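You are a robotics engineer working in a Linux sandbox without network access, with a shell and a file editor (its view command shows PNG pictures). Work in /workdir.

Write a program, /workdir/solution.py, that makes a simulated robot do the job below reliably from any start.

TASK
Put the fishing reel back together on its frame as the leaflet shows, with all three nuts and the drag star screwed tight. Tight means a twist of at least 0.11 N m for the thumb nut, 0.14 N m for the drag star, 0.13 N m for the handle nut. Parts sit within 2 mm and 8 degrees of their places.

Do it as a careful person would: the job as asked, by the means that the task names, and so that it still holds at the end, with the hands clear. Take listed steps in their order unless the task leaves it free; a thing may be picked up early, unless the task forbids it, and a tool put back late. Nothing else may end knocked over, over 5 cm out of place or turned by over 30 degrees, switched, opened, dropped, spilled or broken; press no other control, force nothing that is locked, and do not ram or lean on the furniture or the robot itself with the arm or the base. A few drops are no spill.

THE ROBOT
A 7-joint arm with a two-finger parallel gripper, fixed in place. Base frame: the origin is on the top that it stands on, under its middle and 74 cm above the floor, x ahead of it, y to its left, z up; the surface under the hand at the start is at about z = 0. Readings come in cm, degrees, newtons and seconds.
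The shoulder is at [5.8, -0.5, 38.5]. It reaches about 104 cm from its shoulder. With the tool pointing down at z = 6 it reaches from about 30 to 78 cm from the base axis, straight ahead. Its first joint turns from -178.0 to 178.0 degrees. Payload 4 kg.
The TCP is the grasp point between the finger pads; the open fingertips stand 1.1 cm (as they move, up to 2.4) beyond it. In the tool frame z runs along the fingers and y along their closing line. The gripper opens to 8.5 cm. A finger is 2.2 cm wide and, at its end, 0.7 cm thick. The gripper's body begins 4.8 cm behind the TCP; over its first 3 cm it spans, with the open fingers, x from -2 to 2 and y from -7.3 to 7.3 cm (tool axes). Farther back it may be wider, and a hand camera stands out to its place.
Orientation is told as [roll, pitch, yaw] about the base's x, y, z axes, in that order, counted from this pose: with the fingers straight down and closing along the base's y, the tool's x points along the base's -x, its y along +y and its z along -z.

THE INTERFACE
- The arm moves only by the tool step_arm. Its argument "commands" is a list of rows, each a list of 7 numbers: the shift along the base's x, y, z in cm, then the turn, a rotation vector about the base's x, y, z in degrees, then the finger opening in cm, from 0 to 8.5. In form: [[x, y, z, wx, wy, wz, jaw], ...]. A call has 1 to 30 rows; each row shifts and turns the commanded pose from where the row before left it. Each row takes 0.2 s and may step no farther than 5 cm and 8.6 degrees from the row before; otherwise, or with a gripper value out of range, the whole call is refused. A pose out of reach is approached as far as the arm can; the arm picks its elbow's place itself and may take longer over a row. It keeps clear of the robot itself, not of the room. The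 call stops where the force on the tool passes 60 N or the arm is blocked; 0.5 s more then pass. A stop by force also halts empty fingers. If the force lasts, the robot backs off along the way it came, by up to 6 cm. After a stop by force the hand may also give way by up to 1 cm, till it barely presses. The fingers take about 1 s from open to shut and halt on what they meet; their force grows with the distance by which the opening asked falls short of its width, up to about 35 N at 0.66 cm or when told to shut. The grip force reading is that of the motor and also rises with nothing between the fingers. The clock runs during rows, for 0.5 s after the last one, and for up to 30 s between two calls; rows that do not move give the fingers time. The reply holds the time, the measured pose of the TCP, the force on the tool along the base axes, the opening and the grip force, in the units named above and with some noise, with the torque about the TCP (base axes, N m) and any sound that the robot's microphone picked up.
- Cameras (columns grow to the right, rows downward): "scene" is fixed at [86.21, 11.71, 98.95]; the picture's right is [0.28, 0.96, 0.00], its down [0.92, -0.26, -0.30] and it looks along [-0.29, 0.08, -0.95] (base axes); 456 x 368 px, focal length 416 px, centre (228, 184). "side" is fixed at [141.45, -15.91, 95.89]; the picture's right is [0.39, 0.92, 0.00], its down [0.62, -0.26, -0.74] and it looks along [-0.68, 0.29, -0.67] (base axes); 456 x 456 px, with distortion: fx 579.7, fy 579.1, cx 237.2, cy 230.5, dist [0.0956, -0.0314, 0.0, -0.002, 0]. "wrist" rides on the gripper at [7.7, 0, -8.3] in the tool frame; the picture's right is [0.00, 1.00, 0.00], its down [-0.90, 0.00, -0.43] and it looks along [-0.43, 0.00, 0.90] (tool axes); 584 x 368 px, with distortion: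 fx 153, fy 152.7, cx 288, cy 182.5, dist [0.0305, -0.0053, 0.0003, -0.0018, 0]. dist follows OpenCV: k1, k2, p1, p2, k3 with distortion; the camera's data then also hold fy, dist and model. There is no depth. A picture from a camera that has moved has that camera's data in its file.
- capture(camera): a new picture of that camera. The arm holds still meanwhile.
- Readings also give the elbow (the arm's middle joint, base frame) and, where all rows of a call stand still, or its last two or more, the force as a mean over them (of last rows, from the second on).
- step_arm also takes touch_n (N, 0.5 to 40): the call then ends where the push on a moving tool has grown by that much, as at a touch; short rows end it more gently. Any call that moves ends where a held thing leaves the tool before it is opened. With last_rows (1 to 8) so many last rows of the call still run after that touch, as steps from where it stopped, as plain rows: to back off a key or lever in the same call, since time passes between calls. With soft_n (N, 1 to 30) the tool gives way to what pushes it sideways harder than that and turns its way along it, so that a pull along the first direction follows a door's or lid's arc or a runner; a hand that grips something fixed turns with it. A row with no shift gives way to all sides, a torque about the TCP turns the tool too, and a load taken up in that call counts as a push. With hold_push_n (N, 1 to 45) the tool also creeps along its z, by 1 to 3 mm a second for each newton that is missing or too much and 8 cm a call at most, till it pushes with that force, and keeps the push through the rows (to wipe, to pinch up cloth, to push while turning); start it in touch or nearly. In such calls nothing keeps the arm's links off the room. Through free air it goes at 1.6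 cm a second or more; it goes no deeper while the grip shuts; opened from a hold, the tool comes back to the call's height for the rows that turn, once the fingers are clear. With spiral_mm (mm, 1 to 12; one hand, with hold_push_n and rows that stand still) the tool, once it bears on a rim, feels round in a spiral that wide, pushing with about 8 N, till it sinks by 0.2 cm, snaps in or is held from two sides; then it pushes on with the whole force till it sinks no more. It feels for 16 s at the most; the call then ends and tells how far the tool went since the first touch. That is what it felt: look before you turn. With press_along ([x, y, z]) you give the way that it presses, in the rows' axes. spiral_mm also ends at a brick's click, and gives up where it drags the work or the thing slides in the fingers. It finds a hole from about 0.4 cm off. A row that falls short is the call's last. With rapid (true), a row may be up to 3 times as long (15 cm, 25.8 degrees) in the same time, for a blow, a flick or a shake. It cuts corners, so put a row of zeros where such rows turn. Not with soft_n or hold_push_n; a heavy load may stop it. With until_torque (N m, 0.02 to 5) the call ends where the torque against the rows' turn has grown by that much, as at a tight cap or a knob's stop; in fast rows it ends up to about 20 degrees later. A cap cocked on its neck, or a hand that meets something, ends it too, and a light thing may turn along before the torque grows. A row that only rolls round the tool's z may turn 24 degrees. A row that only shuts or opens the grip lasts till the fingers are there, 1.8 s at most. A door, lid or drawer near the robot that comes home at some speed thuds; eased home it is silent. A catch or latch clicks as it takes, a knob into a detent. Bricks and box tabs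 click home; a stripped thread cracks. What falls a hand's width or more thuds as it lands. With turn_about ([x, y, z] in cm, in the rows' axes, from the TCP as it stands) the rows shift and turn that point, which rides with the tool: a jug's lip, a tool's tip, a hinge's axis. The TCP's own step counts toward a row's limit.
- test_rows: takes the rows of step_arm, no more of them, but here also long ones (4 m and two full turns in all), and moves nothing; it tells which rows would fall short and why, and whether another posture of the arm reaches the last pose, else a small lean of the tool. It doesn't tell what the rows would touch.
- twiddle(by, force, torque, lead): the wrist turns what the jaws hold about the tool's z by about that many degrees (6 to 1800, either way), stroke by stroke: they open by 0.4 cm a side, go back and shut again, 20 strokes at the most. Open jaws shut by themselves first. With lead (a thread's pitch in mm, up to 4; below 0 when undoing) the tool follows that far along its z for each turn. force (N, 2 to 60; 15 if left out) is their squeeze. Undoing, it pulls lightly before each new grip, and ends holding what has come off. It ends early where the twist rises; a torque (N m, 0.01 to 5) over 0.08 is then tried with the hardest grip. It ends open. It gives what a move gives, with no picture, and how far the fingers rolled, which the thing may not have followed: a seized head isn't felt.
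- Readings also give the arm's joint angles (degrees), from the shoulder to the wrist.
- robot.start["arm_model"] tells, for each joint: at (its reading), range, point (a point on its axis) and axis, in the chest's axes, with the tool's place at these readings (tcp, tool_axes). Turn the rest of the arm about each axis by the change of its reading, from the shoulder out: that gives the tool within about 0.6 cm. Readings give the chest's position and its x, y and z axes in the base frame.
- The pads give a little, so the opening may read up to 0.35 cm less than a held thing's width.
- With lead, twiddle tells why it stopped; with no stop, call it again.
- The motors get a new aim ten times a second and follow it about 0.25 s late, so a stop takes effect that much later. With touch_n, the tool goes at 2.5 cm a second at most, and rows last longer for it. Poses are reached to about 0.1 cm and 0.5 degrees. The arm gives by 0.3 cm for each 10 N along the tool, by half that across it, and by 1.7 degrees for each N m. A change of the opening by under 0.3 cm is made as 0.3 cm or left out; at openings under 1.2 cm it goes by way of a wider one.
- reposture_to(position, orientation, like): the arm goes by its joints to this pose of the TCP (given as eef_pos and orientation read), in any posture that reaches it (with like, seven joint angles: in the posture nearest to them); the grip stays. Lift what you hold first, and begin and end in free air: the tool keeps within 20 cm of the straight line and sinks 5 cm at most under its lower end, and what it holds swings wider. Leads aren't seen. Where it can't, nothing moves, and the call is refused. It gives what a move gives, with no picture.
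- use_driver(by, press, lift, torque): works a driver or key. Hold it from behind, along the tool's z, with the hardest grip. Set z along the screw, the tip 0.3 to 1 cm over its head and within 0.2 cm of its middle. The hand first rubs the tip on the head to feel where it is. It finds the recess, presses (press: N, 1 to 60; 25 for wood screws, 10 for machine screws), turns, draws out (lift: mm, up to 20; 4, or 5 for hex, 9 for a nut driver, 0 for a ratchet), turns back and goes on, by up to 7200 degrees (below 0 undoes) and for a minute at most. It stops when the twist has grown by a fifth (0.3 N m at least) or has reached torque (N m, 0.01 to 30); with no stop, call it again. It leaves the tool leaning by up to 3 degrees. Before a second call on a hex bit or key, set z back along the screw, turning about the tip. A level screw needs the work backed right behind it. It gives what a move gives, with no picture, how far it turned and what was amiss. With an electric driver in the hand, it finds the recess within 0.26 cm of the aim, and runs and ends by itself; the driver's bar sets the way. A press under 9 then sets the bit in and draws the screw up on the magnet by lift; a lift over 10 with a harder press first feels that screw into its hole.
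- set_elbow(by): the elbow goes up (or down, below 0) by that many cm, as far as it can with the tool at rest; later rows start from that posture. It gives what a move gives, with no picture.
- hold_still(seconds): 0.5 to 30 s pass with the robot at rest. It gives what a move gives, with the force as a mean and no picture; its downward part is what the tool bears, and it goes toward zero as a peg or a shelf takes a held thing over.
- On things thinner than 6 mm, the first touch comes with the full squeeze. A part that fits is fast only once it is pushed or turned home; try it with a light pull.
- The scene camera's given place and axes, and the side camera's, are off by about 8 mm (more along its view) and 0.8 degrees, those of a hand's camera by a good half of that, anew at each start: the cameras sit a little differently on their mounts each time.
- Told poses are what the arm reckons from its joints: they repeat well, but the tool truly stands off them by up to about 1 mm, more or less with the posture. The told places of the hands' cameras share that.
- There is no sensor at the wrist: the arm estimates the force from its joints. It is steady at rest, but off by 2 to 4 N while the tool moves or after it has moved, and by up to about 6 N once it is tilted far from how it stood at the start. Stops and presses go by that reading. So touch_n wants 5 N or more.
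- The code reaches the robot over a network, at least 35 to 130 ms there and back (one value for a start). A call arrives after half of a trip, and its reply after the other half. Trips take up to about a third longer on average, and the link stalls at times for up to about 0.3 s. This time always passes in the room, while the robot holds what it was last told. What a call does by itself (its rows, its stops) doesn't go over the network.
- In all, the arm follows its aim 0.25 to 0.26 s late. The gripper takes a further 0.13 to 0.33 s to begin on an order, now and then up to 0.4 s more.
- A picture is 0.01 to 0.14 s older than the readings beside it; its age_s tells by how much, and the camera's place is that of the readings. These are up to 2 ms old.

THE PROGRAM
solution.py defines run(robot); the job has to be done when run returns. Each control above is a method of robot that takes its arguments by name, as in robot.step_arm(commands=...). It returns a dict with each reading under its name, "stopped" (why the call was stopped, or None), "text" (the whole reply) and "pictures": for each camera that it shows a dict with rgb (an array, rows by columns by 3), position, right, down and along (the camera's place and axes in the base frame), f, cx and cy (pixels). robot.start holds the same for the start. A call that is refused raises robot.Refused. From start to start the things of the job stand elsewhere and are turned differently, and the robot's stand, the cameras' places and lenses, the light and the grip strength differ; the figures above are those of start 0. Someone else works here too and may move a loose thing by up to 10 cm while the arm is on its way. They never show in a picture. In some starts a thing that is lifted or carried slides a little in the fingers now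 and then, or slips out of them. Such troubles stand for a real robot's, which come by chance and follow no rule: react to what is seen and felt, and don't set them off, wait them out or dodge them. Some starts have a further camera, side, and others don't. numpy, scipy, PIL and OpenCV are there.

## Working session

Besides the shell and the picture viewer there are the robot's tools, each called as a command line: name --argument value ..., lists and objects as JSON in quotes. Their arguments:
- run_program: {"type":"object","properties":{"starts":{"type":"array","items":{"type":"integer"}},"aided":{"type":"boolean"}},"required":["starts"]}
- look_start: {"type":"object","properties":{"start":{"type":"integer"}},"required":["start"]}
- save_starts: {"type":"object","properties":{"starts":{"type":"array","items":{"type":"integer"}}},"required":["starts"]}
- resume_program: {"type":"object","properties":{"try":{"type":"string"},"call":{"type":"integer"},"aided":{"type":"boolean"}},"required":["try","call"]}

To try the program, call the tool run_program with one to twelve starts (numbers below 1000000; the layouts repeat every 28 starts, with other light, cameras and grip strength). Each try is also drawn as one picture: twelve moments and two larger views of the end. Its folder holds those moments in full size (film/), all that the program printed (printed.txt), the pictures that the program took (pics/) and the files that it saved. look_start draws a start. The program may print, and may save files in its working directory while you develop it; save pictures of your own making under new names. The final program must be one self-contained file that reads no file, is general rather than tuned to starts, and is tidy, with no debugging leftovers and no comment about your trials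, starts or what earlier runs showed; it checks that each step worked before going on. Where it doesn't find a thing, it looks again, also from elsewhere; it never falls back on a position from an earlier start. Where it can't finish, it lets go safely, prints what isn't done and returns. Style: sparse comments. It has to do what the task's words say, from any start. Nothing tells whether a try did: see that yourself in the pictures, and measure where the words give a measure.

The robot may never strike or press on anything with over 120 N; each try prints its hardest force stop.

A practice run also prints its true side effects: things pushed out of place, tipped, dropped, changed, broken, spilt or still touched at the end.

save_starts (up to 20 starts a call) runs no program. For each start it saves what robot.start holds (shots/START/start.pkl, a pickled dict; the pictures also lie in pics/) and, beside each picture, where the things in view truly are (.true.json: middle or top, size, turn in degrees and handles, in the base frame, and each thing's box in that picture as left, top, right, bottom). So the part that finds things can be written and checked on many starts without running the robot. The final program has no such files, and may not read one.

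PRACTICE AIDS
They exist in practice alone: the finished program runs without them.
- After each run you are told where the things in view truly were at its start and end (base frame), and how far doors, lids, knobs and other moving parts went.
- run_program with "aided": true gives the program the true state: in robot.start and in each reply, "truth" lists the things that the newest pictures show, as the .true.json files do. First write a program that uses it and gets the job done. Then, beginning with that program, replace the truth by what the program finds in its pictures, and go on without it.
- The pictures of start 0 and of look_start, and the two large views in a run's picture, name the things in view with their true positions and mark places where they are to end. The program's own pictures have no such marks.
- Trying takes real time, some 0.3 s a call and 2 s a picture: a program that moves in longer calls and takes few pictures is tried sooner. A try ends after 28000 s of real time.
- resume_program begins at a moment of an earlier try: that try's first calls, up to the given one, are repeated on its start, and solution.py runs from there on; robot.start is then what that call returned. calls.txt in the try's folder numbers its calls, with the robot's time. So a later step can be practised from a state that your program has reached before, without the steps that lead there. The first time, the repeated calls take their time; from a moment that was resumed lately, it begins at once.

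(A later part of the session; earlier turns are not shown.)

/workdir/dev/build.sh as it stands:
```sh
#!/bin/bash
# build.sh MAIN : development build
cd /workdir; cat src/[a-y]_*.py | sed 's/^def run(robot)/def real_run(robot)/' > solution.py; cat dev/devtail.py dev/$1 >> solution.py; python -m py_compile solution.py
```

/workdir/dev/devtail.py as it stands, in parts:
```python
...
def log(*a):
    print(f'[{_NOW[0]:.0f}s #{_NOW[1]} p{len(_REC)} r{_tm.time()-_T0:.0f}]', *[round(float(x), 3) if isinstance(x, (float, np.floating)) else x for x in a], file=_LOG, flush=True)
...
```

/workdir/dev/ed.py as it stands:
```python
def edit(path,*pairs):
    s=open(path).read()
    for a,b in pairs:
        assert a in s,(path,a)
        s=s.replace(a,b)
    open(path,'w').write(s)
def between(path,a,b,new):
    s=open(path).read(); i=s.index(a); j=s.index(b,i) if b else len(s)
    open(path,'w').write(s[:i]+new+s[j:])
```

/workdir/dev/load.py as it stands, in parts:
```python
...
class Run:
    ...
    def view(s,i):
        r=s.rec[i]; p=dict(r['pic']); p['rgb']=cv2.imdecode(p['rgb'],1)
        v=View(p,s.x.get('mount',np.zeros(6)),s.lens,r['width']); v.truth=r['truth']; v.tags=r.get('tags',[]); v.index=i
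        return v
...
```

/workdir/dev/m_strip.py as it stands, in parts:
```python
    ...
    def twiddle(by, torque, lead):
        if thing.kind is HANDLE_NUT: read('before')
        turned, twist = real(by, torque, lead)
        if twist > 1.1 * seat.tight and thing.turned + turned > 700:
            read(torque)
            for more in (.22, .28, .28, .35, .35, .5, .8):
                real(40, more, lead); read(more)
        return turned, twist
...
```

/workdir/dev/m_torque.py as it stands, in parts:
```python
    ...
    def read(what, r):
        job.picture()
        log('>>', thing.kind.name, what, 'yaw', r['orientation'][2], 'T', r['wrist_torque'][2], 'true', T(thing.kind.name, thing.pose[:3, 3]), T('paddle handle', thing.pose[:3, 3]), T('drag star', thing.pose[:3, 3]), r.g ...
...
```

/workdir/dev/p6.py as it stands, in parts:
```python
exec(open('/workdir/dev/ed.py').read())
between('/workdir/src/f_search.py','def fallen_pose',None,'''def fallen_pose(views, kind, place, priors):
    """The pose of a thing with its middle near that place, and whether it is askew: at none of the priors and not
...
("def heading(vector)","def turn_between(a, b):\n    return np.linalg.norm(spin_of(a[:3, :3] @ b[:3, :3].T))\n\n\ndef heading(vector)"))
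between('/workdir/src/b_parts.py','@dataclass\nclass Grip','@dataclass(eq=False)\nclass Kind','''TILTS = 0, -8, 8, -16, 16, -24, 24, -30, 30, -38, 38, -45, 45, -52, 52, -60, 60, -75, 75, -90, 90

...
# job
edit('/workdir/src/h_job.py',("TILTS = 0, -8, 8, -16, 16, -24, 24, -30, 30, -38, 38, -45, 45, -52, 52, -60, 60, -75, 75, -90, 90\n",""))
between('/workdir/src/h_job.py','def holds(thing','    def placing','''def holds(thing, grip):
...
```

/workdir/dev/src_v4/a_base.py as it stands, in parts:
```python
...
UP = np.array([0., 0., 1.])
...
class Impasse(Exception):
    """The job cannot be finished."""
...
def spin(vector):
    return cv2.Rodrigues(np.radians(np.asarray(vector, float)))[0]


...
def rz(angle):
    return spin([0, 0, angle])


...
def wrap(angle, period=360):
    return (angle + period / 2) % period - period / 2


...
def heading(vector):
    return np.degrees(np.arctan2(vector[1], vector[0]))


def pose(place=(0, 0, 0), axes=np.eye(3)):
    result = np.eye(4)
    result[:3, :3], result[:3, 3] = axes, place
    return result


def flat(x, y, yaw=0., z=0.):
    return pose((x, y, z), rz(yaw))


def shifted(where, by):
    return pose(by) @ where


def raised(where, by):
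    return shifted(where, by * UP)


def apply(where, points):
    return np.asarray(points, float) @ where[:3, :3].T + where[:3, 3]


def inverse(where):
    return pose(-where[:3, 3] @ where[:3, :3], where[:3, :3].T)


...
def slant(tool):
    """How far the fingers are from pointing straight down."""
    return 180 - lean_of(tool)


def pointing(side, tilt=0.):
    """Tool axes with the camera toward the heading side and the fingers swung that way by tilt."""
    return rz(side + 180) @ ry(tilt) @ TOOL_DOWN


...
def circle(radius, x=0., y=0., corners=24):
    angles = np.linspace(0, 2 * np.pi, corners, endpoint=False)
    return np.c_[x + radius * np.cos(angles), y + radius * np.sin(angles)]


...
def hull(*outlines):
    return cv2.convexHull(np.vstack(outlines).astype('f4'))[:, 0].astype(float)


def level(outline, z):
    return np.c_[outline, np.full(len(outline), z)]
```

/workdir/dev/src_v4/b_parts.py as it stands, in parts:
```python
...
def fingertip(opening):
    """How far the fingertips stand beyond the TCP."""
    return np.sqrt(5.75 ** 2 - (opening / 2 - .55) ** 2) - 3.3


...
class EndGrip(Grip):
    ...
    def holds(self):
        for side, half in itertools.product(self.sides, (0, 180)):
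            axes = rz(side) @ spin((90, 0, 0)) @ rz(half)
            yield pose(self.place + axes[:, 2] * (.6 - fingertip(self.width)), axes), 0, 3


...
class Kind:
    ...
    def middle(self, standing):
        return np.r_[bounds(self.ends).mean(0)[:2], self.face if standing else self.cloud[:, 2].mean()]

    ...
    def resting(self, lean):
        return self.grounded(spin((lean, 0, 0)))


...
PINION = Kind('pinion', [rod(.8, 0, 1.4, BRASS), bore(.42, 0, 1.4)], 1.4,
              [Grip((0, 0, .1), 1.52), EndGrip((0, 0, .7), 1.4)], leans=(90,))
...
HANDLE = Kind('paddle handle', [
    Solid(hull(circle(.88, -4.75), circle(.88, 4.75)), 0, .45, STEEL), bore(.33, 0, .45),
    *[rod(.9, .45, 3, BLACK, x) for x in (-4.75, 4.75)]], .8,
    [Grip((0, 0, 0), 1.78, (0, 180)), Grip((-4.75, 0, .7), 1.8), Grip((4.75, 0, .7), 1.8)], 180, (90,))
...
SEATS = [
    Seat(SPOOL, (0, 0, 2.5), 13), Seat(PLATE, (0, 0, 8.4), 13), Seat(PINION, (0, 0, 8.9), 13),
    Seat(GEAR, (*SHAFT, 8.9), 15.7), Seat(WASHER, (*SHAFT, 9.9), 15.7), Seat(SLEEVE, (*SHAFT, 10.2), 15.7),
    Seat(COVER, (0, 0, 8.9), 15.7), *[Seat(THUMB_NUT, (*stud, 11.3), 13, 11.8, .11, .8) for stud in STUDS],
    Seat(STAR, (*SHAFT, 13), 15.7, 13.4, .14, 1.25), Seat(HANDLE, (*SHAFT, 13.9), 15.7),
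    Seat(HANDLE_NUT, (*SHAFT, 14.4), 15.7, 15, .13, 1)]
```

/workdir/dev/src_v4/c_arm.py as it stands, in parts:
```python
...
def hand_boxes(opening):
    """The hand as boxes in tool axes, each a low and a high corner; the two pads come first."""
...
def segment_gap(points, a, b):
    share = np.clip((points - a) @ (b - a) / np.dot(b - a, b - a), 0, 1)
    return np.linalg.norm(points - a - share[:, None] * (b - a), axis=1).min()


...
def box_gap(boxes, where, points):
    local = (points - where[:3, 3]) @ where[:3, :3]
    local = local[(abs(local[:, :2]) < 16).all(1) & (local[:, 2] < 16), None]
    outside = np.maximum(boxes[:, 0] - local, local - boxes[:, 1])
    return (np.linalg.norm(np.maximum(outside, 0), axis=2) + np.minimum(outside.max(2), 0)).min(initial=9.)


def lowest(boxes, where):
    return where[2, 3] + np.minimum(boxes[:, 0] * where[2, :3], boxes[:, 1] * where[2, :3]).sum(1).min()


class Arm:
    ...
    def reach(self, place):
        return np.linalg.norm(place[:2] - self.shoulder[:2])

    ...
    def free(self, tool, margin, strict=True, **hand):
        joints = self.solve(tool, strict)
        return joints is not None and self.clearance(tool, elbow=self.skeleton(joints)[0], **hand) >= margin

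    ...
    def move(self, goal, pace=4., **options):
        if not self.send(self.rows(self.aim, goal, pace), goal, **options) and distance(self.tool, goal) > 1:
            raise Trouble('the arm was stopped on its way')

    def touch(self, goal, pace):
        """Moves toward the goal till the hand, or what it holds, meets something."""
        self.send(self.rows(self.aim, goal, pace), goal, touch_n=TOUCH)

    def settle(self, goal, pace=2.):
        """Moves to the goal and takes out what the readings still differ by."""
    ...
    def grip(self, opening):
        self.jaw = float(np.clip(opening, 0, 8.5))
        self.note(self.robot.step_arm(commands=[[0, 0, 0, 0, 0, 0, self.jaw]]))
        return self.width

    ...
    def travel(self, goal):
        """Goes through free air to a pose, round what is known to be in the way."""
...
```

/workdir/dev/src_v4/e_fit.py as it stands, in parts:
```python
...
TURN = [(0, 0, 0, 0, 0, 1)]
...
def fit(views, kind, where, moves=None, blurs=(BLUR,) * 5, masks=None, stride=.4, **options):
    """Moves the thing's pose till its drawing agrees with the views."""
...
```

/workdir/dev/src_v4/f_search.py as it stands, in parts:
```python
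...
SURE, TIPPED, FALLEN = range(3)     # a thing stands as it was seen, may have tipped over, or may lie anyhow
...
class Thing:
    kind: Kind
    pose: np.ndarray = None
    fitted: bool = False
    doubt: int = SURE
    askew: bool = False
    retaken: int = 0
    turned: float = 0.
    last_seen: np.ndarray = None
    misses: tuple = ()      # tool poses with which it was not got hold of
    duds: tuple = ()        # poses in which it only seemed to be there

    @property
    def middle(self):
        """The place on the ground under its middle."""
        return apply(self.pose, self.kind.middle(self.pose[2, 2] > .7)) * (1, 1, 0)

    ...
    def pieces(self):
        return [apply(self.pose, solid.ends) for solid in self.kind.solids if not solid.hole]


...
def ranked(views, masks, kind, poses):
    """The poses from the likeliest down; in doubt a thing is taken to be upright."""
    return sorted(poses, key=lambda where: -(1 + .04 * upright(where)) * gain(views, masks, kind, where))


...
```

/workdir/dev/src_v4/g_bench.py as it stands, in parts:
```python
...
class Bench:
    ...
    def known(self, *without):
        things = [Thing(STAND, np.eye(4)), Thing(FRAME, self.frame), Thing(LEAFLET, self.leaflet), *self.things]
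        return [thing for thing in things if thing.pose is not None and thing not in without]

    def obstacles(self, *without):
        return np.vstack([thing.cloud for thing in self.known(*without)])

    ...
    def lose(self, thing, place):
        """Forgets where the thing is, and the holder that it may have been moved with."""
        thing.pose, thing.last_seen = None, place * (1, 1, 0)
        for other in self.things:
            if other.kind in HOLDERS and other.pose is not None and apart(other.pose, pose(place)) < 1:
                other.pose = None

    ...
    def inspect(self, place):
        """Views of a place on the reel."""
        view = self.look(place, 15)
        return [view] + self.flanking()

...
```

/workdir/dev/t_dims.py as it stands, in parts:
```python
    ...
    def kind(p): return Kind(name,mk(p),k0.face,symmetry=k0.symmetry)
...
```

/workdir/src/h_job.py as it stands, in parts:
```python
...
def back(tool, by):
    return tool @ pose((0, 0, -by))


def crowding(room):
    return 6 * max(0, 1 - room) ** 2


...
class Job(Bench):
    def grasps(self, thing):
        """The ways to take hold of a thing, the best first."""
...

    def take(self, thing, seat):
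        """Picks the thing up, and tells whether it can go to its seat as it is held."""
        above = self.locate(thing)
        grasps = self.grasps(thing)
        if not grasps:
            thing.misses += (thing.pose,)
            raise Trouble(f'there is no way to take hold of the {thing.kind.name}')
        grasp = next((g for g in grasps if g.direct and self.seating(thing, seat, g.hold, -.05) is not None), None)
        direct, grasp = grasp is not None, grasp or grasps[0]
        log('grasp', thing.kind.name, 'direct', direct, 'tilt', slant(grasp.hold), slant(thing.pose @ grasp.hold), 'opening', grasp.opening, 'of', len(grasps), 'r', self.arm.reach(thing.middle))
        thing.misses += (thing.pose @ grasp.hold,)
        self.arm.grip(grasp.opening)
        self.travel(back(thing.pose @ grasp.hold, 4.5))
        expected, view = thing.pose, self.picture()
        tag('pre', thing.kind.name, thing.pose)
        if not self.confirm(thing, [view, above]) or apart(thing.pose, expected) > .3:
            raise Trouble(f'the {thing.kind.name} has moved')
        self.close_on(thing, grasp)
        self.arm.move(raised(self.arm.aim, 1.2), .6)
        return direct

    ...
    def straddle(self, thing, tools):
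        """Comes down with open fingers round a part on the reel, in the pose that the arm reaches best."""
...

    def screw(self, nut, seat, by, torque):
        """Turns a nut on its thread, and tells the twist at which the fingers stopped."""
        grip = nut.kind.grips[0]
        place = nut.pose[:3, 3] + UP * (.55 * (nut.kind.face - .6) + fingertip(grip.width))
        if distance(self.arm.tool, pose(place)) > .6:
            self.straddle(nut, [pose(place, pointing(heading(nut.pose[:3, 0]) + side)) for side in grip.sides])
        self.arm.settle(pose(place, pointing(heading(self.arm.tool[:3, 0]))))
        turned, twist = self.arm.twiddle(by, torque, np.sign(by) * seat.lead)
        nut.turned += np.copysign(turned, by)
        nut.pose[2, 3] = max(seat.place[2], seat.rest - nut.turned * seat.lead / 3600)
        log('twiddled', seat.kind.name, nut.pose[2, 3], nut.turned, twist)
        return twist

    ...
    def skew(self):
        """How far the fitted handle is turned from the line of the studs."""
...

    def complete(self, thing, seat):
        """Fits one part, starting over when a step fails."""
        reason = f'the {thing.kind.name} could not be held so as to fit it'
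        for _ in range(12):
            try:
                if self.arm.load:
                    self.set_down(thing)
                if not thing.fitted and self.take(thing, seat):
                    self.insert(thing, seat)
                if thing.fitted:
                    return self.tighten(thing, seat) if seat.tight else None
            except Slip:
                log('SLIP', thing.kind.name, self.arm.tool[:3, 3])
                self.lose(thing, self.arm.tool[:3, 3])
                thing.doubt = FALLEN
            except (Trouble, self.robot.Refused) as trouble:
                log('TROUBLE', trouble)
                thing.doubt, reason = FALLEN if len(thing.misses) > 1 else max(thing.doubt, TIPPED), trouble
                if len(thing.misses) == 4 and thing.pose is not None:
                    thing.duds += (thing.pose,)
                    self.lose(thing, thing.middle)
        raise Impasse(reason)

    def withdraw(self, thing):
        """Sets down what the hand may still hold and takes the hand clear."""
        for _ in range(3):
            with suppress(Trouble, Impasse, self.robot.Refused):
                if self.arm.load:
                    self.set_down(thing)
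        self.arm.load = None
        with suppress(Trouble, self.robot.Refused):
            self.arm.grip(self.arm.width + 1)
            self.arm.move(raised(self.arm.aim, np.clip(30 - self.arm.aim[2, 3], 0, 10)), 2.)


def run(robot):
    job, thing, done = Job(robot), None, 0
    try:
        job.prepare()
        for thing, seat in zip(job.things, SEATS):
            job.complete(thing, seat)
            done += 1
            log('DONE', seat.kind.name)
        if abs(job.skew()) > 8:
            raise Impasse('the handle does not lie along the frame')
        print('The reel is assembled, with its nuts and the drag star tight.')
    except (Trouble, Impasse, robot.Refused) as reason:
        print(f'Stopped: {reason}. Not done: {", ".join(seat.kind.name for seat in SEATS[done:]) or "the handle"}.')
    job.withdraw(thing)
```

```bash
cd /workdir; L=runs/025_start110/log.txt; awk '/>> -8.98/{f=1} f{print} /HANDLE -13/{exit}' $L | sed -E 's/ r[0-9]+\]/]/; s/ p[0-9]+\]/]/' | cut -c1-170 | sed -n 12,60p; echo; awk '/>> 52.8/{f=1} f{print} /HANDLE 34/{exit}' $L | sed -E 's/ r[0-9]+\]/]/; s/ p[0-9]+\]/]/' | cut -c1-210 | sed -n 14,40p
```

```text
[1297s #18]    . step 1  p [53.94, 9.67, 17.34] o [0.0, -0.1, 164.9] F [0.4, -0.7, 1.5] w 3.12 g 0.1 q [12, 40, 1, 96, -1, 44, -26] 
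[1298s #19]    . step 1  p [53.99, 9.55, 17.36] o [0.1, -0.1, 164.9] F [1.0, -0.9, 1.4] w 3.12 g 0.1 q [12, 40, 1, 96, -1, 44, -26] 
[1323s #20] KEYS ['stopped', 'text', 't', 'eef_pos', 'orientation', 'force', 'mean force', 'wrist_torque', 'gripper_width', 'grip_force', 'joint angles', 'elbow', 'chest 
[1323s #20]    . twid 0 {'by': -240, 'torque': 0.52, 'lead': np.int64(-1)} p [53.98, 9.63, 17.43] o [0.2, 0.0, -135.1] F [1.2, -1.3, -0.7] w 3.15 g 0.1 q [2, 41, -14, 96,
[1323s #20] twiddled handle nut 14.478 1880.0 0.0
[1324s #21]    . step 1  p [53.98, 9.63, 17.43] o [0.2, 0.0, -135.1] F [1.2, -1.3, -0.6] w 2.75 g 0.1 q [2, 41, -14, 96, 13, 45, 23] ['mean force: [1.25, -1.31, -0.67]']
[1325s #22]    . step 1  p [53.97, 9.65, 20.47] o [0.2, 0.0, -135.1] F [0.1, -1.8, -0.4] w 2.75 g 0.1 q [2, 38, -15, 94, 12, 49, 23] 
[1327s #23]    . repo 0  p [57.78, 12.41, 21.53] o [0.0, 0.1, -143.8] F [-0.7, -2.3, 1.2] w 2.75 g 0.2 q [13, 41, -1, 84, 1, 55, 22] 
[1328s #24]    . step 1  p [57.79, 12.39, 19.57] o [0.0, 0.2, -143.8] F [2.4, -0.7, 0.0] w 2.75 g 0.0 q [13, 42, -1, 85, 1, 52, 22] 
[1329s #25]    . step 3 {'touch_n': 8.0} p [57.81, 12.4, 17.06] o [0.0, 0.1, -143.8] F [-1.1, -0.7, 0.4] w 2.75 g 0.1 q [13, 44, -1, 86, 1, 49, 22] 
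[1330s #26]    . step 1  p [57.81, 12.4, 17.05] o [0.0, 0.2, -143.8] F [-1.2, -0.6, 0.6] w 1.84 g 23.9 q [13, 44, -1, 86, 1, 49, 22] ['mean force: [-1.27, -0.65, 0.47]']
[1331s #27]    . step 2 {'touch_n': 8.0} p [57.45, 12.84, 17.02] o [0.1, 0.2, -137.4] F [0.9, -2.4, 0.7] w 1.84 g 23.9 q [12, 44, -3, 87, 2, 49, 27] 
[1332s #28]    . step 2 {'touch_n': 8.0} p [57.02, 13.2, 17.03] o [0.3, 0.1, -130.6] F [2.6, -1.8, 0.1] w 1.84 g 23.2 q [12, 44, -4, 88, 4, 48, 32] 
[1333s #29]    . step 1  p [57.02, 13.2, 17.03] o [0.2, 0.1, -130.6] F [2.4, -1.8, 0.0] w 2.89 g 0.0 q [12, 44, -4, 88, 4, 48, 32] ['mean force: [2.43, -1.79, 0.11]']
[1334s #30]    . step 1  p [57.01, 13.21, 17.15] o [0.2, 0.1, -130.6] F [2.5, -1.6, 1.1] w 3.19 g 0.0 q [12, 44, -4, 88, 4, 48, 32] ['mean force: [2.46, -1.68, 0.81]']
[1335s #31]    . step 1  p [57.07, 13.25, 20.1] o [0.3, 0.2, -130.6] F [1.1, 0.2, 1.4] w 3.15 g 0.0 q [12, 41, -5, 86, 4, 52, 32] 
[1336s #32]    . step 1  p [57.06, 13.26, 23.13] o [0.3, 0.1, -130.6] F [1.2, -2.1, 0.2] w 3.15 g 0.1 q [12, 39, -5, 84, 4, 57, 32] 
[1338s #33]    . repo 0  p [53.95, 9.62, 21.91] o [0.0, 0.1, -135.0] F [0.5, -1.0, -0.7] w 3.19 g 0.0 q [11, 36, 0, 94, 0, 51, 34] 
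[1339s #34]    . step 1  p [53.96, 9.61, 19.89] o [0.0, 0.0, -135.0] F [0.5, -1.2, 1.0] w 3.15 g 0.0 q [11, 37, 0, 95, 0, 48, 34] 
[1340s #35]    . step 3 {'touch_n': 8.0} p [53.88, 9.61, 17.38] o [0.0, 0.0, -135.0] F [-0.1, -1.6, 1.0] w 3.15 g 0.1 q [11, 40, 0, 96, 0, 44, 34] 
[1341s #36]    . step 1  p [53.9, 9.61, 17.43] o [0.0, 0.1, -135.0] F [-0.2, -1.6, 1.0] w 3.15 g 0.0 q [11, 40, 0, 96, 0, 44, 34] ['mean force: [-0.18, -1.57, 1.03]']
[1342s #37]    . step 1  p [54.01, 9.63, 17.41] o [0.0, 0.1, -135.0] F [-0.3, -1.5, 1.2] w 3.15 g 0.0 q [11, 40, 0, 96, 0, 44, 34] 
[1342s #38]    . step 1  p [53.91, 9.59, 17.4] o [0.0, 0.0, -135.0] F [-0.1, -0.8, 1.1] w 3.15 g 0.0 q [11, 40, 0, 96, 0, 44, 34] 
[1343s #39]    . step 1  p [53.93, 9.6, 17.41] o [0.0, 0.1, -135.0] F [-0.1, -0.8, 1.2] w 3.15 g 0.1 q [11, 40, 0, 96, 0, 44, 34] 
[1372s #40]    . twid 0 {'by': 720, 'torque': 0.20800000000000002, 'lead': np.int64(1)} p [53.99, 9.6, 17.3] o [0.3, -0.1, 124.4] F [-1.8, -1.1, 0.6] w 3.12 g 0.0 q [26, 
[1372s #40] twiddled handle nut 14.408 2133.0 0.208
[1373s #41]    . step 1  p [53.96, 9.59, 20.35] o [0.2, 0.0, 124.5] F [0.4, -0.9, 0.0] w 3.12 g 0.0 q [27, 38, 25, 95, -20, 51, -50] 
[1374s #42]    . step 1  p [54.04, 9.6, 23.3] o [0.2, 0.0, 124.4] F [-2.0, -0.9, -2.0] w 3.12 g 0.0 q [27, 36, 26, 93, -18, 55, -51] 
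[1376s #43]    . repo 0  p [46.64, 12.04, 20.64] o [0.1, 0.3, 161.3] F [1.5, -1.8, 0.1] w 3.12 g 0.1 q [17, 30, 1, 108, 0, 42, -35] 
[1378s #45]    . repo 0  p [43.79, 3.53, 20.66] o [-0.2, 0.2, 161.3] F [1.6, 0.8, 0.4] w 3.12 g 0.1 q [6, 26, 1, 116, -1, 38, -23] 
[1380s #47]    . repo 0  p [49.5, 20.58, 20.58] o [0.1, 0.2, 161.3] F [1.5, 0.1, -0.1] w 3.12 g 0.0 q [26, 36, 1, 96, -1, 48, -43] 
[1380s #48] HANDLE -13.416

[1859s #245]    . step 1  p [54.0, 9.71, 17.39] o [-0.1, 0.3, -104.8] F [1.1, -2.2, 1.3] w 2.83 g 0.1 q [0, 42, -18, 95, 16, 46, 50] ['mean force: [1.1, -2.15, 1.31]']
[1861s #246]    . step 1  p [53.95, 9.74, 20.45] o [-0.1, 0.3, -104.8] F [0.2, -1.3, 0.0] w 2.83 g 0.1 q [-1, 39, -19, 94, 15, 50, 51] 
[1864s #247]    . repo 0  p [53.33, 14.26, 21.57] o [0.0, -0.2, -82.5] F [1.1, -1.8, -0.6] w 2.83 g 0.0 q [16, 36, 0, 92, 0, 51, 80] 
[1864s #248]    . step 1  p [53.31, 14.28, 19.51] o [0.0, -0.2, -82.4] F [0.4, -2.3, 0.8] w 2.83 g 0.1 q [16, 38, 0, 94, 1, 48, 80] 
[1865s #249]    . step 1  p [53.28, 14.33, 19.54] o [0.0, 0.4, -81.9] F [0.7, -1.0, 0.3] w 2.83 g 0.0 q [16, 38, -1, 94, 0, 48, 81] 
[1866s #250]    . step 1  p [53.28, 14.32, 19.53] o [0.0, -0.2, -82.3] F [0.3, -0.7, 1.0] w 2.83 g 0.0 q [16, 38, 0, 94, 1, 48, 80] 
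[1867s #251]    . step 3 {'touch_n': 8.0} p [53.38, 14.32, 19.3] o [0.4, -0.2, -82.4] F [1.1, -1.6, -0.1] w 2.83 g 0.1 q [16, 38, -1, 94, 1, 47, 80] ["stopped in row 2: the force on the tool changed by as much 
[1869s #252]    . step 1  p [53.35, 14.42, 19.35] o [0.0, -0.2, -82.4] F [0.5, -0.8, 3.1] w 0.0 g 14.4 q [16, 39, -1, 94, 1, 48, 80] ['mean force: [0.88, -0.84, 2.38]']
[1870s #253]    . step 2 {'touch_n': 8.0} p [53.83, 14.38, 19.33] o [-0.1, -0.1, -89.9] F [-1.3, -0.2, 1.5] w 0.0 g 14.9 q [17, 39, 1, 92, -1, 49, 74] ['stopped in row 2: the held thing left the tool; the comma
[1871s #254]    . step 3 {'touch_n': 8.0} p [54.39, 14.35, 19.38] o [-0.2, -0.1, -94.9] F [-1.0, -1.7, 1.3] w 0.0 g 17.0 q [18, 40, 2, 91, -2, 49, 70] ['stopped in row 3: the held thing left the tool; the comma
[1872s #255]    . step 3 {'touch_n': 8.0} p [55.3, 14.16, 19.35] o [0.3, -0.1, -105.2] F [-0.5, 1.2, 2.9] w 0.0 g 16.8 q [19, 40, 5, 90, -4, 50, 62] 
[1873s #256]    . step 2 {'touch_n': 8.0} p [55.79, 13.98, 19.34] o [0.2, -0.1, -112.8] F [-0.6, -0.7, 3.1] w 0.0 g 17.0 q [20, 41, 7, 89, -6, 50, 56] 
[1874s #257]    . step 2 {'touch_n': 8.0} p [56.36, 13.68, 19.29] o [0.3, -0.4, -120.1] F [-1.5, -0.8, 1.6] w 0.0 g 16.9 q [21, 41, 9, 88, -7, 51, 50] 
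[1875s #258]    . step 2 {'touch_n': 8.0} p [56.9, 13.36, 19.24] o [0.4, -0.3, -127.6] F [-1.1, -0.6, 0.2] w 0.0 g 17.3 q [21, 42, 11, 87, -9, 52, 45] 
[1876s #259]    . step 2 {'touch_n': 8.0} p [57.33, 12.96, 19.27] o [0.4, -0.3, -135.3] F [1.2, -1.1, -0.6] w 0.0 g 17.4 q [22, 42, 13, 86, -10, 52, 39] 
[1877s #260]    . step 1  p [57.34, 12.94, 19.26] o [0.4, -0.3, -135.3] F [1.1, -1.1, -0.4] w 1.01 g 0.0 q [22, 42, 13, 86, -10, 52, 39] ['mean force: [1.2, -1.19, -0.54]']
[1878s #261]    . step 1  p [57.34, 12.94, 19.26] o [0.4, -0.3, -135.3] F [1.3, -1.3, -0.5] w 3.08 g 0.0 q [22, 42, 13, 86, -10, 52, 39] ['mean force: [1.21, -1.24, -0.5]']
[1879s #262]    . step 1  p [57.34, 12.92, 22.31] o [0.4, -0.3, -135.3] F [-1.1, -1.0, 1.4] w 3.08 g 0.1 q [22, 40, 13, 85, -9, 56, 38] 
[1881s #263]    . repo 0  p [53.93, 9.52, 21.92] o [0.0, -0.1, -135.3] F [0.4, 0.2, -0.1] w 3.08 g 0.1 q [11, 36, 0, 93, 0, 51, 34] 
[1881s #264]    . step 1  p [53.9, 9.56, 19.81] o [0.0, 0.0, -134.8] F [-1.0, -2.3, 1.3] w 3.08 g 0.1 q [11, 37, 0, 95, 0, 48, 34] 
[1882s #265]    . step 1  p [54.02, 9.66, 19.95] o [0.1, 0.1, -135.3] F [-0.3, -2.6, 1.0] w 3.08 g 0.1 q [11, 37, 0, 95, 0, 48, 34] 
[1883s #266]    . step 1  p [53.86, 9.61, 19.82] o [0.1, 0.1, -134.8] F [1.2, -2.3, 0.2] w 3.08 g 0.1 q [11, 37, 0, 95, 0, 48, 34] 
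[1884s #267]    . step 1  p [54.01, 9.61, 19.94] o [-0.2, -0.4, -135.3] F [-0.5, -2.5, -0.8] w 3.08 g 0.1 q [11, 38, 0, 94, 0, 49, 34] 
[1885s #268]    . step 3 {'touch_n': 8.0} p [53.97, 9.61, 17.35] o [-0.2, -0.4, -135.3] F [2.2, -1.9, 1.2] w 3.08 g 0.1 q [11, 40, 0, 95, 0, 45, 34] 
[1886s #269]    . step 1  p [53.97, 9.61, 17.4] o [-0.2, -0.4, -135.3] F [2.2, -1.8, 1.2] w 3.08 g 0.1 q [11, 40, 0, 95, 0, 45, 34] 
[1887s #270]    . step 1  p [53.97, 9.61, 17.37] o [0.1, 0.1, -135.3] F [2.1, -2.2, 1.2] w 3.08 g 0.1 q [11, 40, 0, 96, 0, 44, 34] 
[1906s #271]    . twid 0 {'by': 720, 'torque': 0.20800000000000002, 'lead': np.int64(1)} p [53.98, 9.64, 17.31] o [-0.3, -0.2, 56.1] F [0.9, -1.1, -0.2] w 3.12 g 0.0 q [37, 45, 42, 97, -38, 52, -103] ['mean for
```

```bash
cd /workdir; python - <<'E'
exec(open('/workdir/dev/ed.py').read())
H='/workdir/src/h_job.py'
between(H,'    def screw(self, nut, seat, by, torque):','    def complete','''    def embrace(self, nut):
        self.straddle(nut, [astride(nut, heading(nut.pose[:3, 0]) + side) for side in nut.kind.grips[0].sides])

    def screw(self, nut, seat, by, torque):
        """Turns the nut between the fingers, and tells the twist at which they stopped."""
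        self.arm.settle(astride(nut, heading(self.arm.tool[:3, 0])))
        turned, twist = self.arm.twiddle(by, torque, seat.lead if by > 0 else -seat.lead)
        nut.pose[2, 3] = max(seat.place[2], nut.pose[2, 3] - turned * seat.lead / 3600)
        log('twiddled', seat.kind.name, nut.pose[2, 3], turned, twist)
        return twist

    def tighten(self, nut, seat):
        """Screws a nut down till the twist rises near its seat, then nips it up well beyond what is asked."""
        self.embrace(nut)
        for _ in range(8):
            twist = self.screw(nut, seat, 720, 1.6 * seat.tight)
            if twist > 1.1 * seat.tight and nut.pose[2, 3] < .3 * seat.rest + .7 * seat.place[2]:
                for _ in range(3):
                    self.screw(nut, seat, 40, 2.5 * seat.tight)
                return self.arm.move(raised(self.arm.aim, 4), 1.)
        raise Impasse(f'the {nut.kind.name} did not screw tight')

''')
edit(H,('    def withdraw','''    def skew(self, handle):
        """How far the fitted handle is turned from the line of the studs."""
        views = self.inspect(handle.pose[:3, 3])
        guesses = [fit(views[:1], HANDLE, handle.pose @ flat(0, 0, turn), TURN) for turn in range(-90, 90, 15)]
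        handle.pose = fit(views, HANDLE, ranked(views, [view.clear for view in views], HANDLE, guesses)[0], TURN)
        log('HANDLE', wrap(heading(handle.pose[:3, 0]) - heading(self.frame[:3, 0]), 180))
        return wrap(heading(handle.pose[:3, 0]) - heading(self.frame[:3, 0]), 180)

    def crank(self, handle, by):
        """Turns the fitted handle by one of its knobs."""
        self.straddle(handle, [handle.pose @ pose(knob.place + UP * fingertip(knob.width), pointing(side))
                               for knob in HANDLE.grips[1:] for side in (0, 180)])
        hold, steps = inverse(handle.pose) @ self.arm.aim, 1 + int(abs(by) / 8)
        if abs(self.arm.grip(0) - HANDLE.grips[1].width) < .3:
            for _ in range(steps):
                handle.pose = handle.pose @ flat(0, 0, by / steps)
                self.arm.touch(handle.pose @ hold, .4)
        self.arm.grip(HANDLE.grips[1].width + 1)

    def align(self, handle, nut, seat):
        """Where its nut has dragged the handle round, slackens the nut, turns the handle back and tightens anew."""
        for tries_left in range(6, -1, -1):
            if abs(self.skew(handle)) < 6:
                return
            if not tries_left:
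                raise Impasse('the handle does not lie along the frame')
            self.embrace(nut)
            self.screw(nut, seat, -240, 4 * seat.tight)
            with suppress(Trouble):
                self.crank(handle, -self.skew(handle))
            self.tighten(nut, seat)

    def withdraw'''),
("        if abs(job.skew()) > 8:\n            raise Impasse('the handle does not lie along the frame')\n","        job.align(job.things[done - 2], thing, seat)\n"),
('def crowding(room):','''def astride(nut, side):
    """The pose of the tool in which it turns a nut on its thread."""
    height = .55 * (nut.kind.face - .6) + fingertip(nut.kind.grips[0].width)
    return pose(nut.pose[:3, 3] + UP * height, pointing(side))


def crowding(room):'''))
edit('/workdir/src/f_search.py',("    turned: float = 0.\n",""))
E
grep -n "turned" src/*.py; dev/build.sh m_drop.py; cat dev/t_drops.py
```

```text
src/b_parts.py:195:    comes to rest unturned, and for a nut the twist that is tight in N m and the pitch in mm."""
src/e_fit.py:33:    """The pose shifted, and turned about its own origin."""
src/h_job.py:94:        """The pose in which the thing comes to rest on its seat, turned so as to suit the hand."""
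src/h_job.py:264:        turned, twist = self.arm.twiddle(by, torque, seat.lead if by > 0 else -seat.lead)
src/h_job.py:265:        nut.pose[2, 3] = max(seat.place[2], nut.pose[2, 3] - turned * seat.lead / 3600)
src/h_job.py:266:        log('twiddled', seat.kind.name, nut.pose[2, 3], turned, twist)
src/h_job.py:304:        """How far the fitted handle is turned from the line of the studs."""
import re,glob,sys,collections
rows=collections.defaultdict(list)
for f in sorted(glob.glob('runs/%s_*/log.txt'%sys.argv[1])):
    d=None; tr=[]; left=''
    for l in open(f):
        m=re.search(r'\] DROP (.*?) (share (\S+) from \[(.*?)\] at \[(.*?)\] z (\S+) tilt (\S+) away (\S+) intact (\S+)|unseen)',l)
        if m: d=m; tr=[]; left=''
        elif '] TROUBLE' in l: tr.append('T')
        elif '] STAGE' in l: tr.append('s')
        elif '] SEEK' in l: tr.append('?')
        elif '] LEFT' in l:
            q=re.search(r"'centre': (\[.*?\]).*'tilt': (\d+)",l); left=' L%s t%s'%(q[1].split()[-1],q[2]) if q else ''
        elif '] RESULT' in l and d:
            res=re.sub(r' dt.*','',l.split('RESULT '+d[1]+' ')[1].strip()); res=res.replace('the '+d[1],'').replace('FAIL ','F:').replace('  ',' ')[:22]
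            if d[3]:
                fr=[float(x) for x in d[4].split()]; at=[float(x) for x in d[5].split()]
                rows[d[1]].append('%2s h%2.0f r%2.0f at(%3.0f,%3.0f) z%4.1f t%3s a%2.0f %s %s %s%s'%(f.split('start')[1].split('/')[0],fr[2],(fr[0]**2+fr[1]**2)**.5,at[0],at[1],at[2],d[7],float(d[8]),d[9][0],''.join(tr)[:8],res,left))
            else: rows[d[1]].append('%2s unseen %s %s%s'%(f.split('start')[1].split('/')[0],''.join(tr)[:8],res,left))
            d=None
for k,v in rows.items():
    print(k,sum('OK' in x for x in v),'/',len(v)); print('\n'.join(x for x in v if len(sys.argv)<3 or 'OK' not in x))
```

```bash
cd /workdir; python - <<'E'
exec(open('/workdir/dev/ed.py').read())
H='/workdir/src/h_job.py'
edit(H,('''    def take(self, thing, seat):''','''    def pushes(self, thing, fixed):
        """The pushes along the ground that take a thing clear of what is fixed, each a shift with its cost."""
        cloud, others = thing.cloud, KDTree(self.obstacles(thing)[:, :2])
        walls = KDTree(fixed[(fixed[:, 2] > thing.footing + .3) & (fixed[:, 2] < cloud[:, 2].max() + .3), :2])
        gap = min(walls.query(cloud[:, :2])[0].min() - .1, .3)
        for way in level(circle(1), 0):
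            for length in np.arange(.5, 15, .5):
                moved = (cloud + way * length)[:, :2]
                if walls.query(moved)[0].min() < gap:
                    break
                if length % 2 == 0:
                    remote = max(0, abs(self.arm.reach(moved.mean(0)) - 50) - 20)
                    yield way * length, length / 3 + 2 * max(0, 4 - others.query(moved)[0].min()) + remote

    def shove(self, thing):
        """Pushes a thing that cannot be gripped where it lies into the open with the shut fingers."""
        loose = [other for other in self.known(thing) if other.kind.grips and not other.fitted]
        fixed, everything, boxes = self.obstacles(thing, *loose), self.obstacles(), hand_boxes(0)
        options = [(cost + abs(tilt) / 20 + (turn % 180 == 0), shift, pointing(heading(shift) + turn, tilt))
                   for shift, cost in self.pushes(thing, fixed) for turn in range(0, 360, 90) for tilt in (0, -24, 24, -45, 45)]
        for _, shift, axes in sorted(options, key=lambda option: option[0]):
            tool, way = pose(thing.middle - axes[:, 2] * (fingertip(0) - .6), axes), shift / np.linalg.norm(shift)
            tool = raised(tool, thing.footing + .15 - lowest(boxes[:2], tool))
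            starts = (shifted(tool, -way * by) for by in np.arange(0, 20, .25))
            start = next(start for start in starts if box_gap(boxes, start, thing.cloud) > .3)
            end = shifted(start, shift + .3 * way)
            if all(self.arm.free(back(start, by), .12, opening=0, obstacles=everything) for by in (0, 1.5, 3, 4.5)) and all(
                    self.arm.free(spot, .12, opening=0, obstacles=fixed) for spot in np.linspace(start, end, 9)):
                break
        else:
            return
        log('SHOVE', thing.kind.name, thing.middle, thing.footing, shift, slant(start))
        self.arm.grip(0)
        self.travel(back(start, 4.5))
        self.arm.settle(back(start, 4))
        self.arm.touch(start, 1.)
        self.arm.touch(shifted(self.arm.aim, (end - start)[:3, 3]), .5)
        self.arm.move(back(shifted(self.arm.aim, -.4 * way), 4), 1.)
        for other in [thing] + loose:
            if segment_gap(other.cloud, thing.middle - way, thing.middle + shift) < thing.kind.radius + 1:
                other.doubt = FALLEN
        self.lose(thing, thing.middle + shift)

    def take(self, thing, seat):'''),
('''        if not grasps:
            thing.misses += (thing.pose,)
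''','''        if not grasps or len(thing.misses) == 2:
            thing.misses += (thing.pose,)
            self.shove(thing)
'''))
edit('/workdir/src/b_parts.py',('''        for side, half in itertools.product(self.sides, (0, 180)):
            axes = rz(side) @ spin((90, 0, 0)) @ rz(half)
            yield pose(self.place + axes[:, 2] * (.6 - fingertip(self.width)), axes), 0, 3
''','''        for side, half, shift in itertools.product(self.sides, (0, 180), (0, -.5, .5)):
            axes = rz(side) @ spin((90, 0, 0)) @ rz(half)
            yield pose(self.place + axes @ (shift, 0, .6 - fingertip(self.width)), axes), 0, 3 + 3 * abs(shift)
'''))
E
cat dev/t_chain.py | head -30
```

```text
exec(open('/workdir/dev/load.py').read())
def log(*a): pass
import collections
part=int(sys.argv[1]); rng=np.random.default_rng(part)
class F:
    def __init__(s,st): s.start=st
runs=['015_start0','015_start1','015_start10','015_start11','015_start12','015_start19','015_start20','015_start25'][part::2]
res=collections.defaultdict(list)
for p in runs:
    r=Run(p); job=Job(F(r.start)); job.frame=r.x['frame']; job.leaflet=r.x['leaflet']
    for kind in (SPOOL,PLATE,PINION,GEAR,SLEEVE,THUMB_NUT,STAR,HANDLE,HANDLE_NUT):
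        thing=next(t for t in job.things if t.kind is kind); seat=next(s for s in SEATS if s.kind is kind)
        for lean in kind.leans:
            thing.pose=None; others=job.obstacles()
            while True:
                at=apply(job.frame,(rng.uniform(-42,42),rng.uniform(-25,22),0)); thing.pose=flat(*at[:2],rng.uniform(0,360))@kind.resting(lean)
                if KDTree(others).query(thing.cloud)[0].min()>.8 and 22<job.arm.reach(at)<78 and apply(inverse(job.leaflet),at)[1]<-10 and np.linalg.norm(at-job.frame[:3,3])>11: break
            seq='r%d '%job.arm.reach(at)
            for step in range(5):
                gs=job.grasps(thing)
                if not gs: seq+='NONE'; break
                if any(g.direct and job.seating(thing,seat,g.hold,-.05) is not None for g in gs): seq+='D'; break
                g=gs[0]; keep=thing.pose; thing.pose=None
                spot=apply(job.frame,(0,-16,0)); spot=job.arm.shoulder*(1,1,0)+rz(job.arm.bearing(spot)-25)@(48,0,0); goal=None
                for _,rest in stances(kind,g.hold)[:4]:
                    goal=job.placing(thing,g.hold,[flat(*spot[:2],y)@rest for y in range(0,360,15)],3,.05)
                    if goal is not None: break
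                if goal is None: seq+='NOSPOT'; break
                seq+='%s%d/%d>%d '%('e' if abs(g.hold[2,1])>.9 else '',slant(keep@g.hold),slant(goal@g.hold),lean_of(goal))
                l=0 if lean_of(goal)<kind.topples else min((0,*kind.leans),key=lambda l:abs(l-lean_of(goal)))
```

```bash
cd /workdir; python - <<'E'
exec(open('/workdir/dev/ed.py').read())
H='/workdir/src/h_job.py'
between(H,'    def pushes(self','    def shove','''    def pushes(self, thing, loose):
        """The shifts along the ground that take a thing into the open past what is fixed, each with its cost."""
        outline, others = hull(thing.cloud[:, :2]), KDTree(self.obstacles(thing)[:, :2])
        walls = [hull(piece[:, :2]).astype('f4') for piece in self.pieces(thing, *loose)
                 if piece[:, 2].max() > thing.footing + .3 and piece[:, 2].min() < thing.cloud[:, 2].max()]

        def overlap(shift):
            return sum(cv2.intersectConvexConvex((outline + shift).astype('f4'), wall)[0] for wall in walls)

        for way in circle(1):
            for length in itertools.takewhile(lambda by: overlap(way * by) < overlap(0) + .1, range(1, 15)):
                remote = max(0, abs(self.arm.reach(thing.middle[:2] + way * length) - 50) - 20)
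                cramped = max(0, 4 - others.query(outline + way * length)[0].min())
                if length % 2 == 0:
                    yield np.r_[way * length, 0], length / 3 + 2 * cramped + remote

''')
edit(H,('self.pushes(thing, fixed)','self.pushes(thing, loose)'))
E
cat > dev/t_shove.py <<'E'
exec(open('/workdir/dev/load.py').read())
class F:
    def __init__(s,st): s.start=st
class Done(Exception): pass
def log(*a):
    if a[0]=='SHOVE': raise Done(a)
r=Run('019_start102'); job=Job(F(r.start)); job.frame=r.x['frame']; job.leaflet=r.x['leaflet']
for t,s in zip(job.things[:2],SEATS): t.pose=job.frame@pose(s.place); t.fitted=True
job.things[7].pose=flat(47.59,21.91); job.things[5].pose=flat(57.26,21.71); job.things[3].pose=flat(39.74,29.54)
p=job.things[2]; p.pose=flat(49.14,21.13,-29.5)@PINION.resting(90)
t0=time.time(); print(len(job.grasps(p)),time.time()-t0)
try: job.shove(p); print('none')
except Done as e: print(e,time.time()-t0)
rng=np.random.default_rng(0); import collections; C=collections.Counter()
for n in range(150):
    i=rng.choice([2,3,4,5,7,9,11]); 
    for k,(t,s) in enumerate(zip(job.things,SEATS)): t.pose=job.frame@pose(s.place) if k<i else None; t.fitted=k<i
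    p=job.things[i]; lean=rng.choice((0,*p.kind.leans)); onboard=rng.random()<.35
    fixed=KDTree(job.obstacles())
    while True:
        xy=rng.uniform(-1,1,2)*(11,9); inside=abs(xy[0])<8 and abs(xy[1])<5.7
        if inside!=onboard or np.hypot(*xy)<4.6: continue
        p.pose=job.frame@flat(*xy,rng.uniform(0,360),2.*onboard)@p.kind.resting(lean); p.askew=onboard
        c=p.cloud; c=c[c[:,2]>2.4] if onboard else c
        if onboard and len(c)==0: break
        l=apply(inverse(job.frame),p.cloud)
        if not onboard and ((abs(l[:,0])<8)&(abs(l[:,1])<5.7)&(l[:,2]<2)).any(): continue
        if .15<fixed.query(c)[0].min()<(9 if onboard else .8): break
    t0=time.time(); res='grasp'
    if not job.grasps(p):
        try: job.shove(p); res='NONE'
        except Done as e: res='shove'; print(p.kind.name,lean,xy.round(1),onboard,e.args[0][4:],round(time.time()-t0,1))
        if res=='NONE': print('NONE',p.kind.name,lean,xy.round(1),onboard,round(time.time()-t0,1))
    C[onboard,res]+=1
print(C)
E
export OMP_NUM_THREADS=1; timeout 560 python dev/t_shove.py
```

```text
0 1.0365533828735352
('SHOVE', 'pinion', array([49.14, 21.13,  0.  ]), 0.0, array([-8.,  0.,  0.]), np.float64(0.0)) 1.2559328079223633
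thumb nut 48 [-9.5 -2.8] False (array([-0., -8.,  0.]), np.float64(24.0)) 4.1
pinion 90 [-6.9  3.1] True (array([2.071, 7.727, 0.   ]), np.float64(24.0)) 1.6
main gear 90 [ 6.4 -7.3] False (array([8., 0., 0.]), np.float64(24.0)) 2.7
drag star 90 [3.4 7.4] False (array([2., 0., 0.]), np.float64(24.0)) 10.1
thumb nut 90 [-9.4 -4.6] False (array([-0., -6.,  0.]), np.float64(24.0)) 2.9
drag star 90 [-10.9  -3.2] False (array([-0., -8.,  0.]), np.float64(0.0)) 1.5
drag star 90 [10.4  3.1] False (array([  3.106, -11.591,   0.   ]), np.float64(1.7075472840133443e-06)) 1.2
drag star 90 [-10.5  -2.3] False (array([-2.071, -7.727,  0.   ]), np.float64(24.0)) 2.7
main gear 90 [-2.7 -6.9] False (array([-10.,   0.,   0.]), np.float64(45.0)) 5.5
drag star 90 [-3.7 -4.6] True (array([-8.66,  5.  ,  0.  ]), np.float64(24.0)) 2.8
NONE handle nut 140 [5.2 1.7] True 10.9
thumb nut 48 [9.7 0.9] False (array([-0.518,  1.932,  0.   ]), np.float64(45.0)) 7.9
drag sleeve 107 [-5.6 -7.9] False (array([-5.796, -1.553,  0.   ]), np.float64(24.0)) 1.6
NONE drag sleeve 107 [ 7.3 -0.6] True 10.3
pinion 90 [-2.6 -7.1] False (array([-10.,   0.,   0.]), np.float64(24.0)) 2.3
NONE drag washer 0 [4.5 3.5] True 8.6
NONE thumb nut 48 [1.6 4.9] True 6.0
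drag star 90 [0.2 8.5] False (array([3.464, 2.   , 0.   ]), np.float64(45.0)) 7.7
NONE thumb nut 48 [9.1 1.8] False 7.5
drag sleeve 107 [-6.2  2.9] True (array([8.485, 8.485, 0.   ]), np.float64(24.0)) 2.2
drag sleeve 107 [2.3 7.3] False (array([10.,  0.,  0.]), np.float64(0.0)) 2.9
handle nut 90 [9.7 2.6] False (array([-0.518,  1.932,  0.   ]), np.float64(45.0)) 9.4
drag sleeve 107 [7.8 3.2] True (array([-2.,  0.,  0.]), np.float64(0.0)) 4.4
NONE pinion 0 [4.  3.5] True 9.3
drag sleeve 107 [-9.9  2.9] False (array([ 0., 10.,  0.]), np.float64(24.0)) 1.7
NONE thumb nut 90 [5.5 3. ] True 5.5
drag sleeve 107 [ 0.1 -7.3] False (array([14.,  0.,  0.]), np.float64(24.0)) 2.6
main gear 90 [ 0.9 -5.3] True (array([-10.392,  -6.   ,   0.   ]), np.float64(24.0)) 1.4
drag sleeve 107 [-7.9  3.1] True (array([0., 8., 0.]), np.float64(24.0)) 0.9
pinion 90 [6.4 6.8] False (array([-2.,  0.,  0.]), np.float64(0.0)) 2.9
Counter({(False, 'grasp'): 86, (True, 'grasp'): 34, (False, 'shove'): 17, (True, 'shove'): 6, (True, 'NONE'): 6, (False, 'NONE'): 1})
```

```bash
cd /workdir; cp -r src dev/src_v5; dev/build.sh m_drop.py
```

```text
(no output)
```

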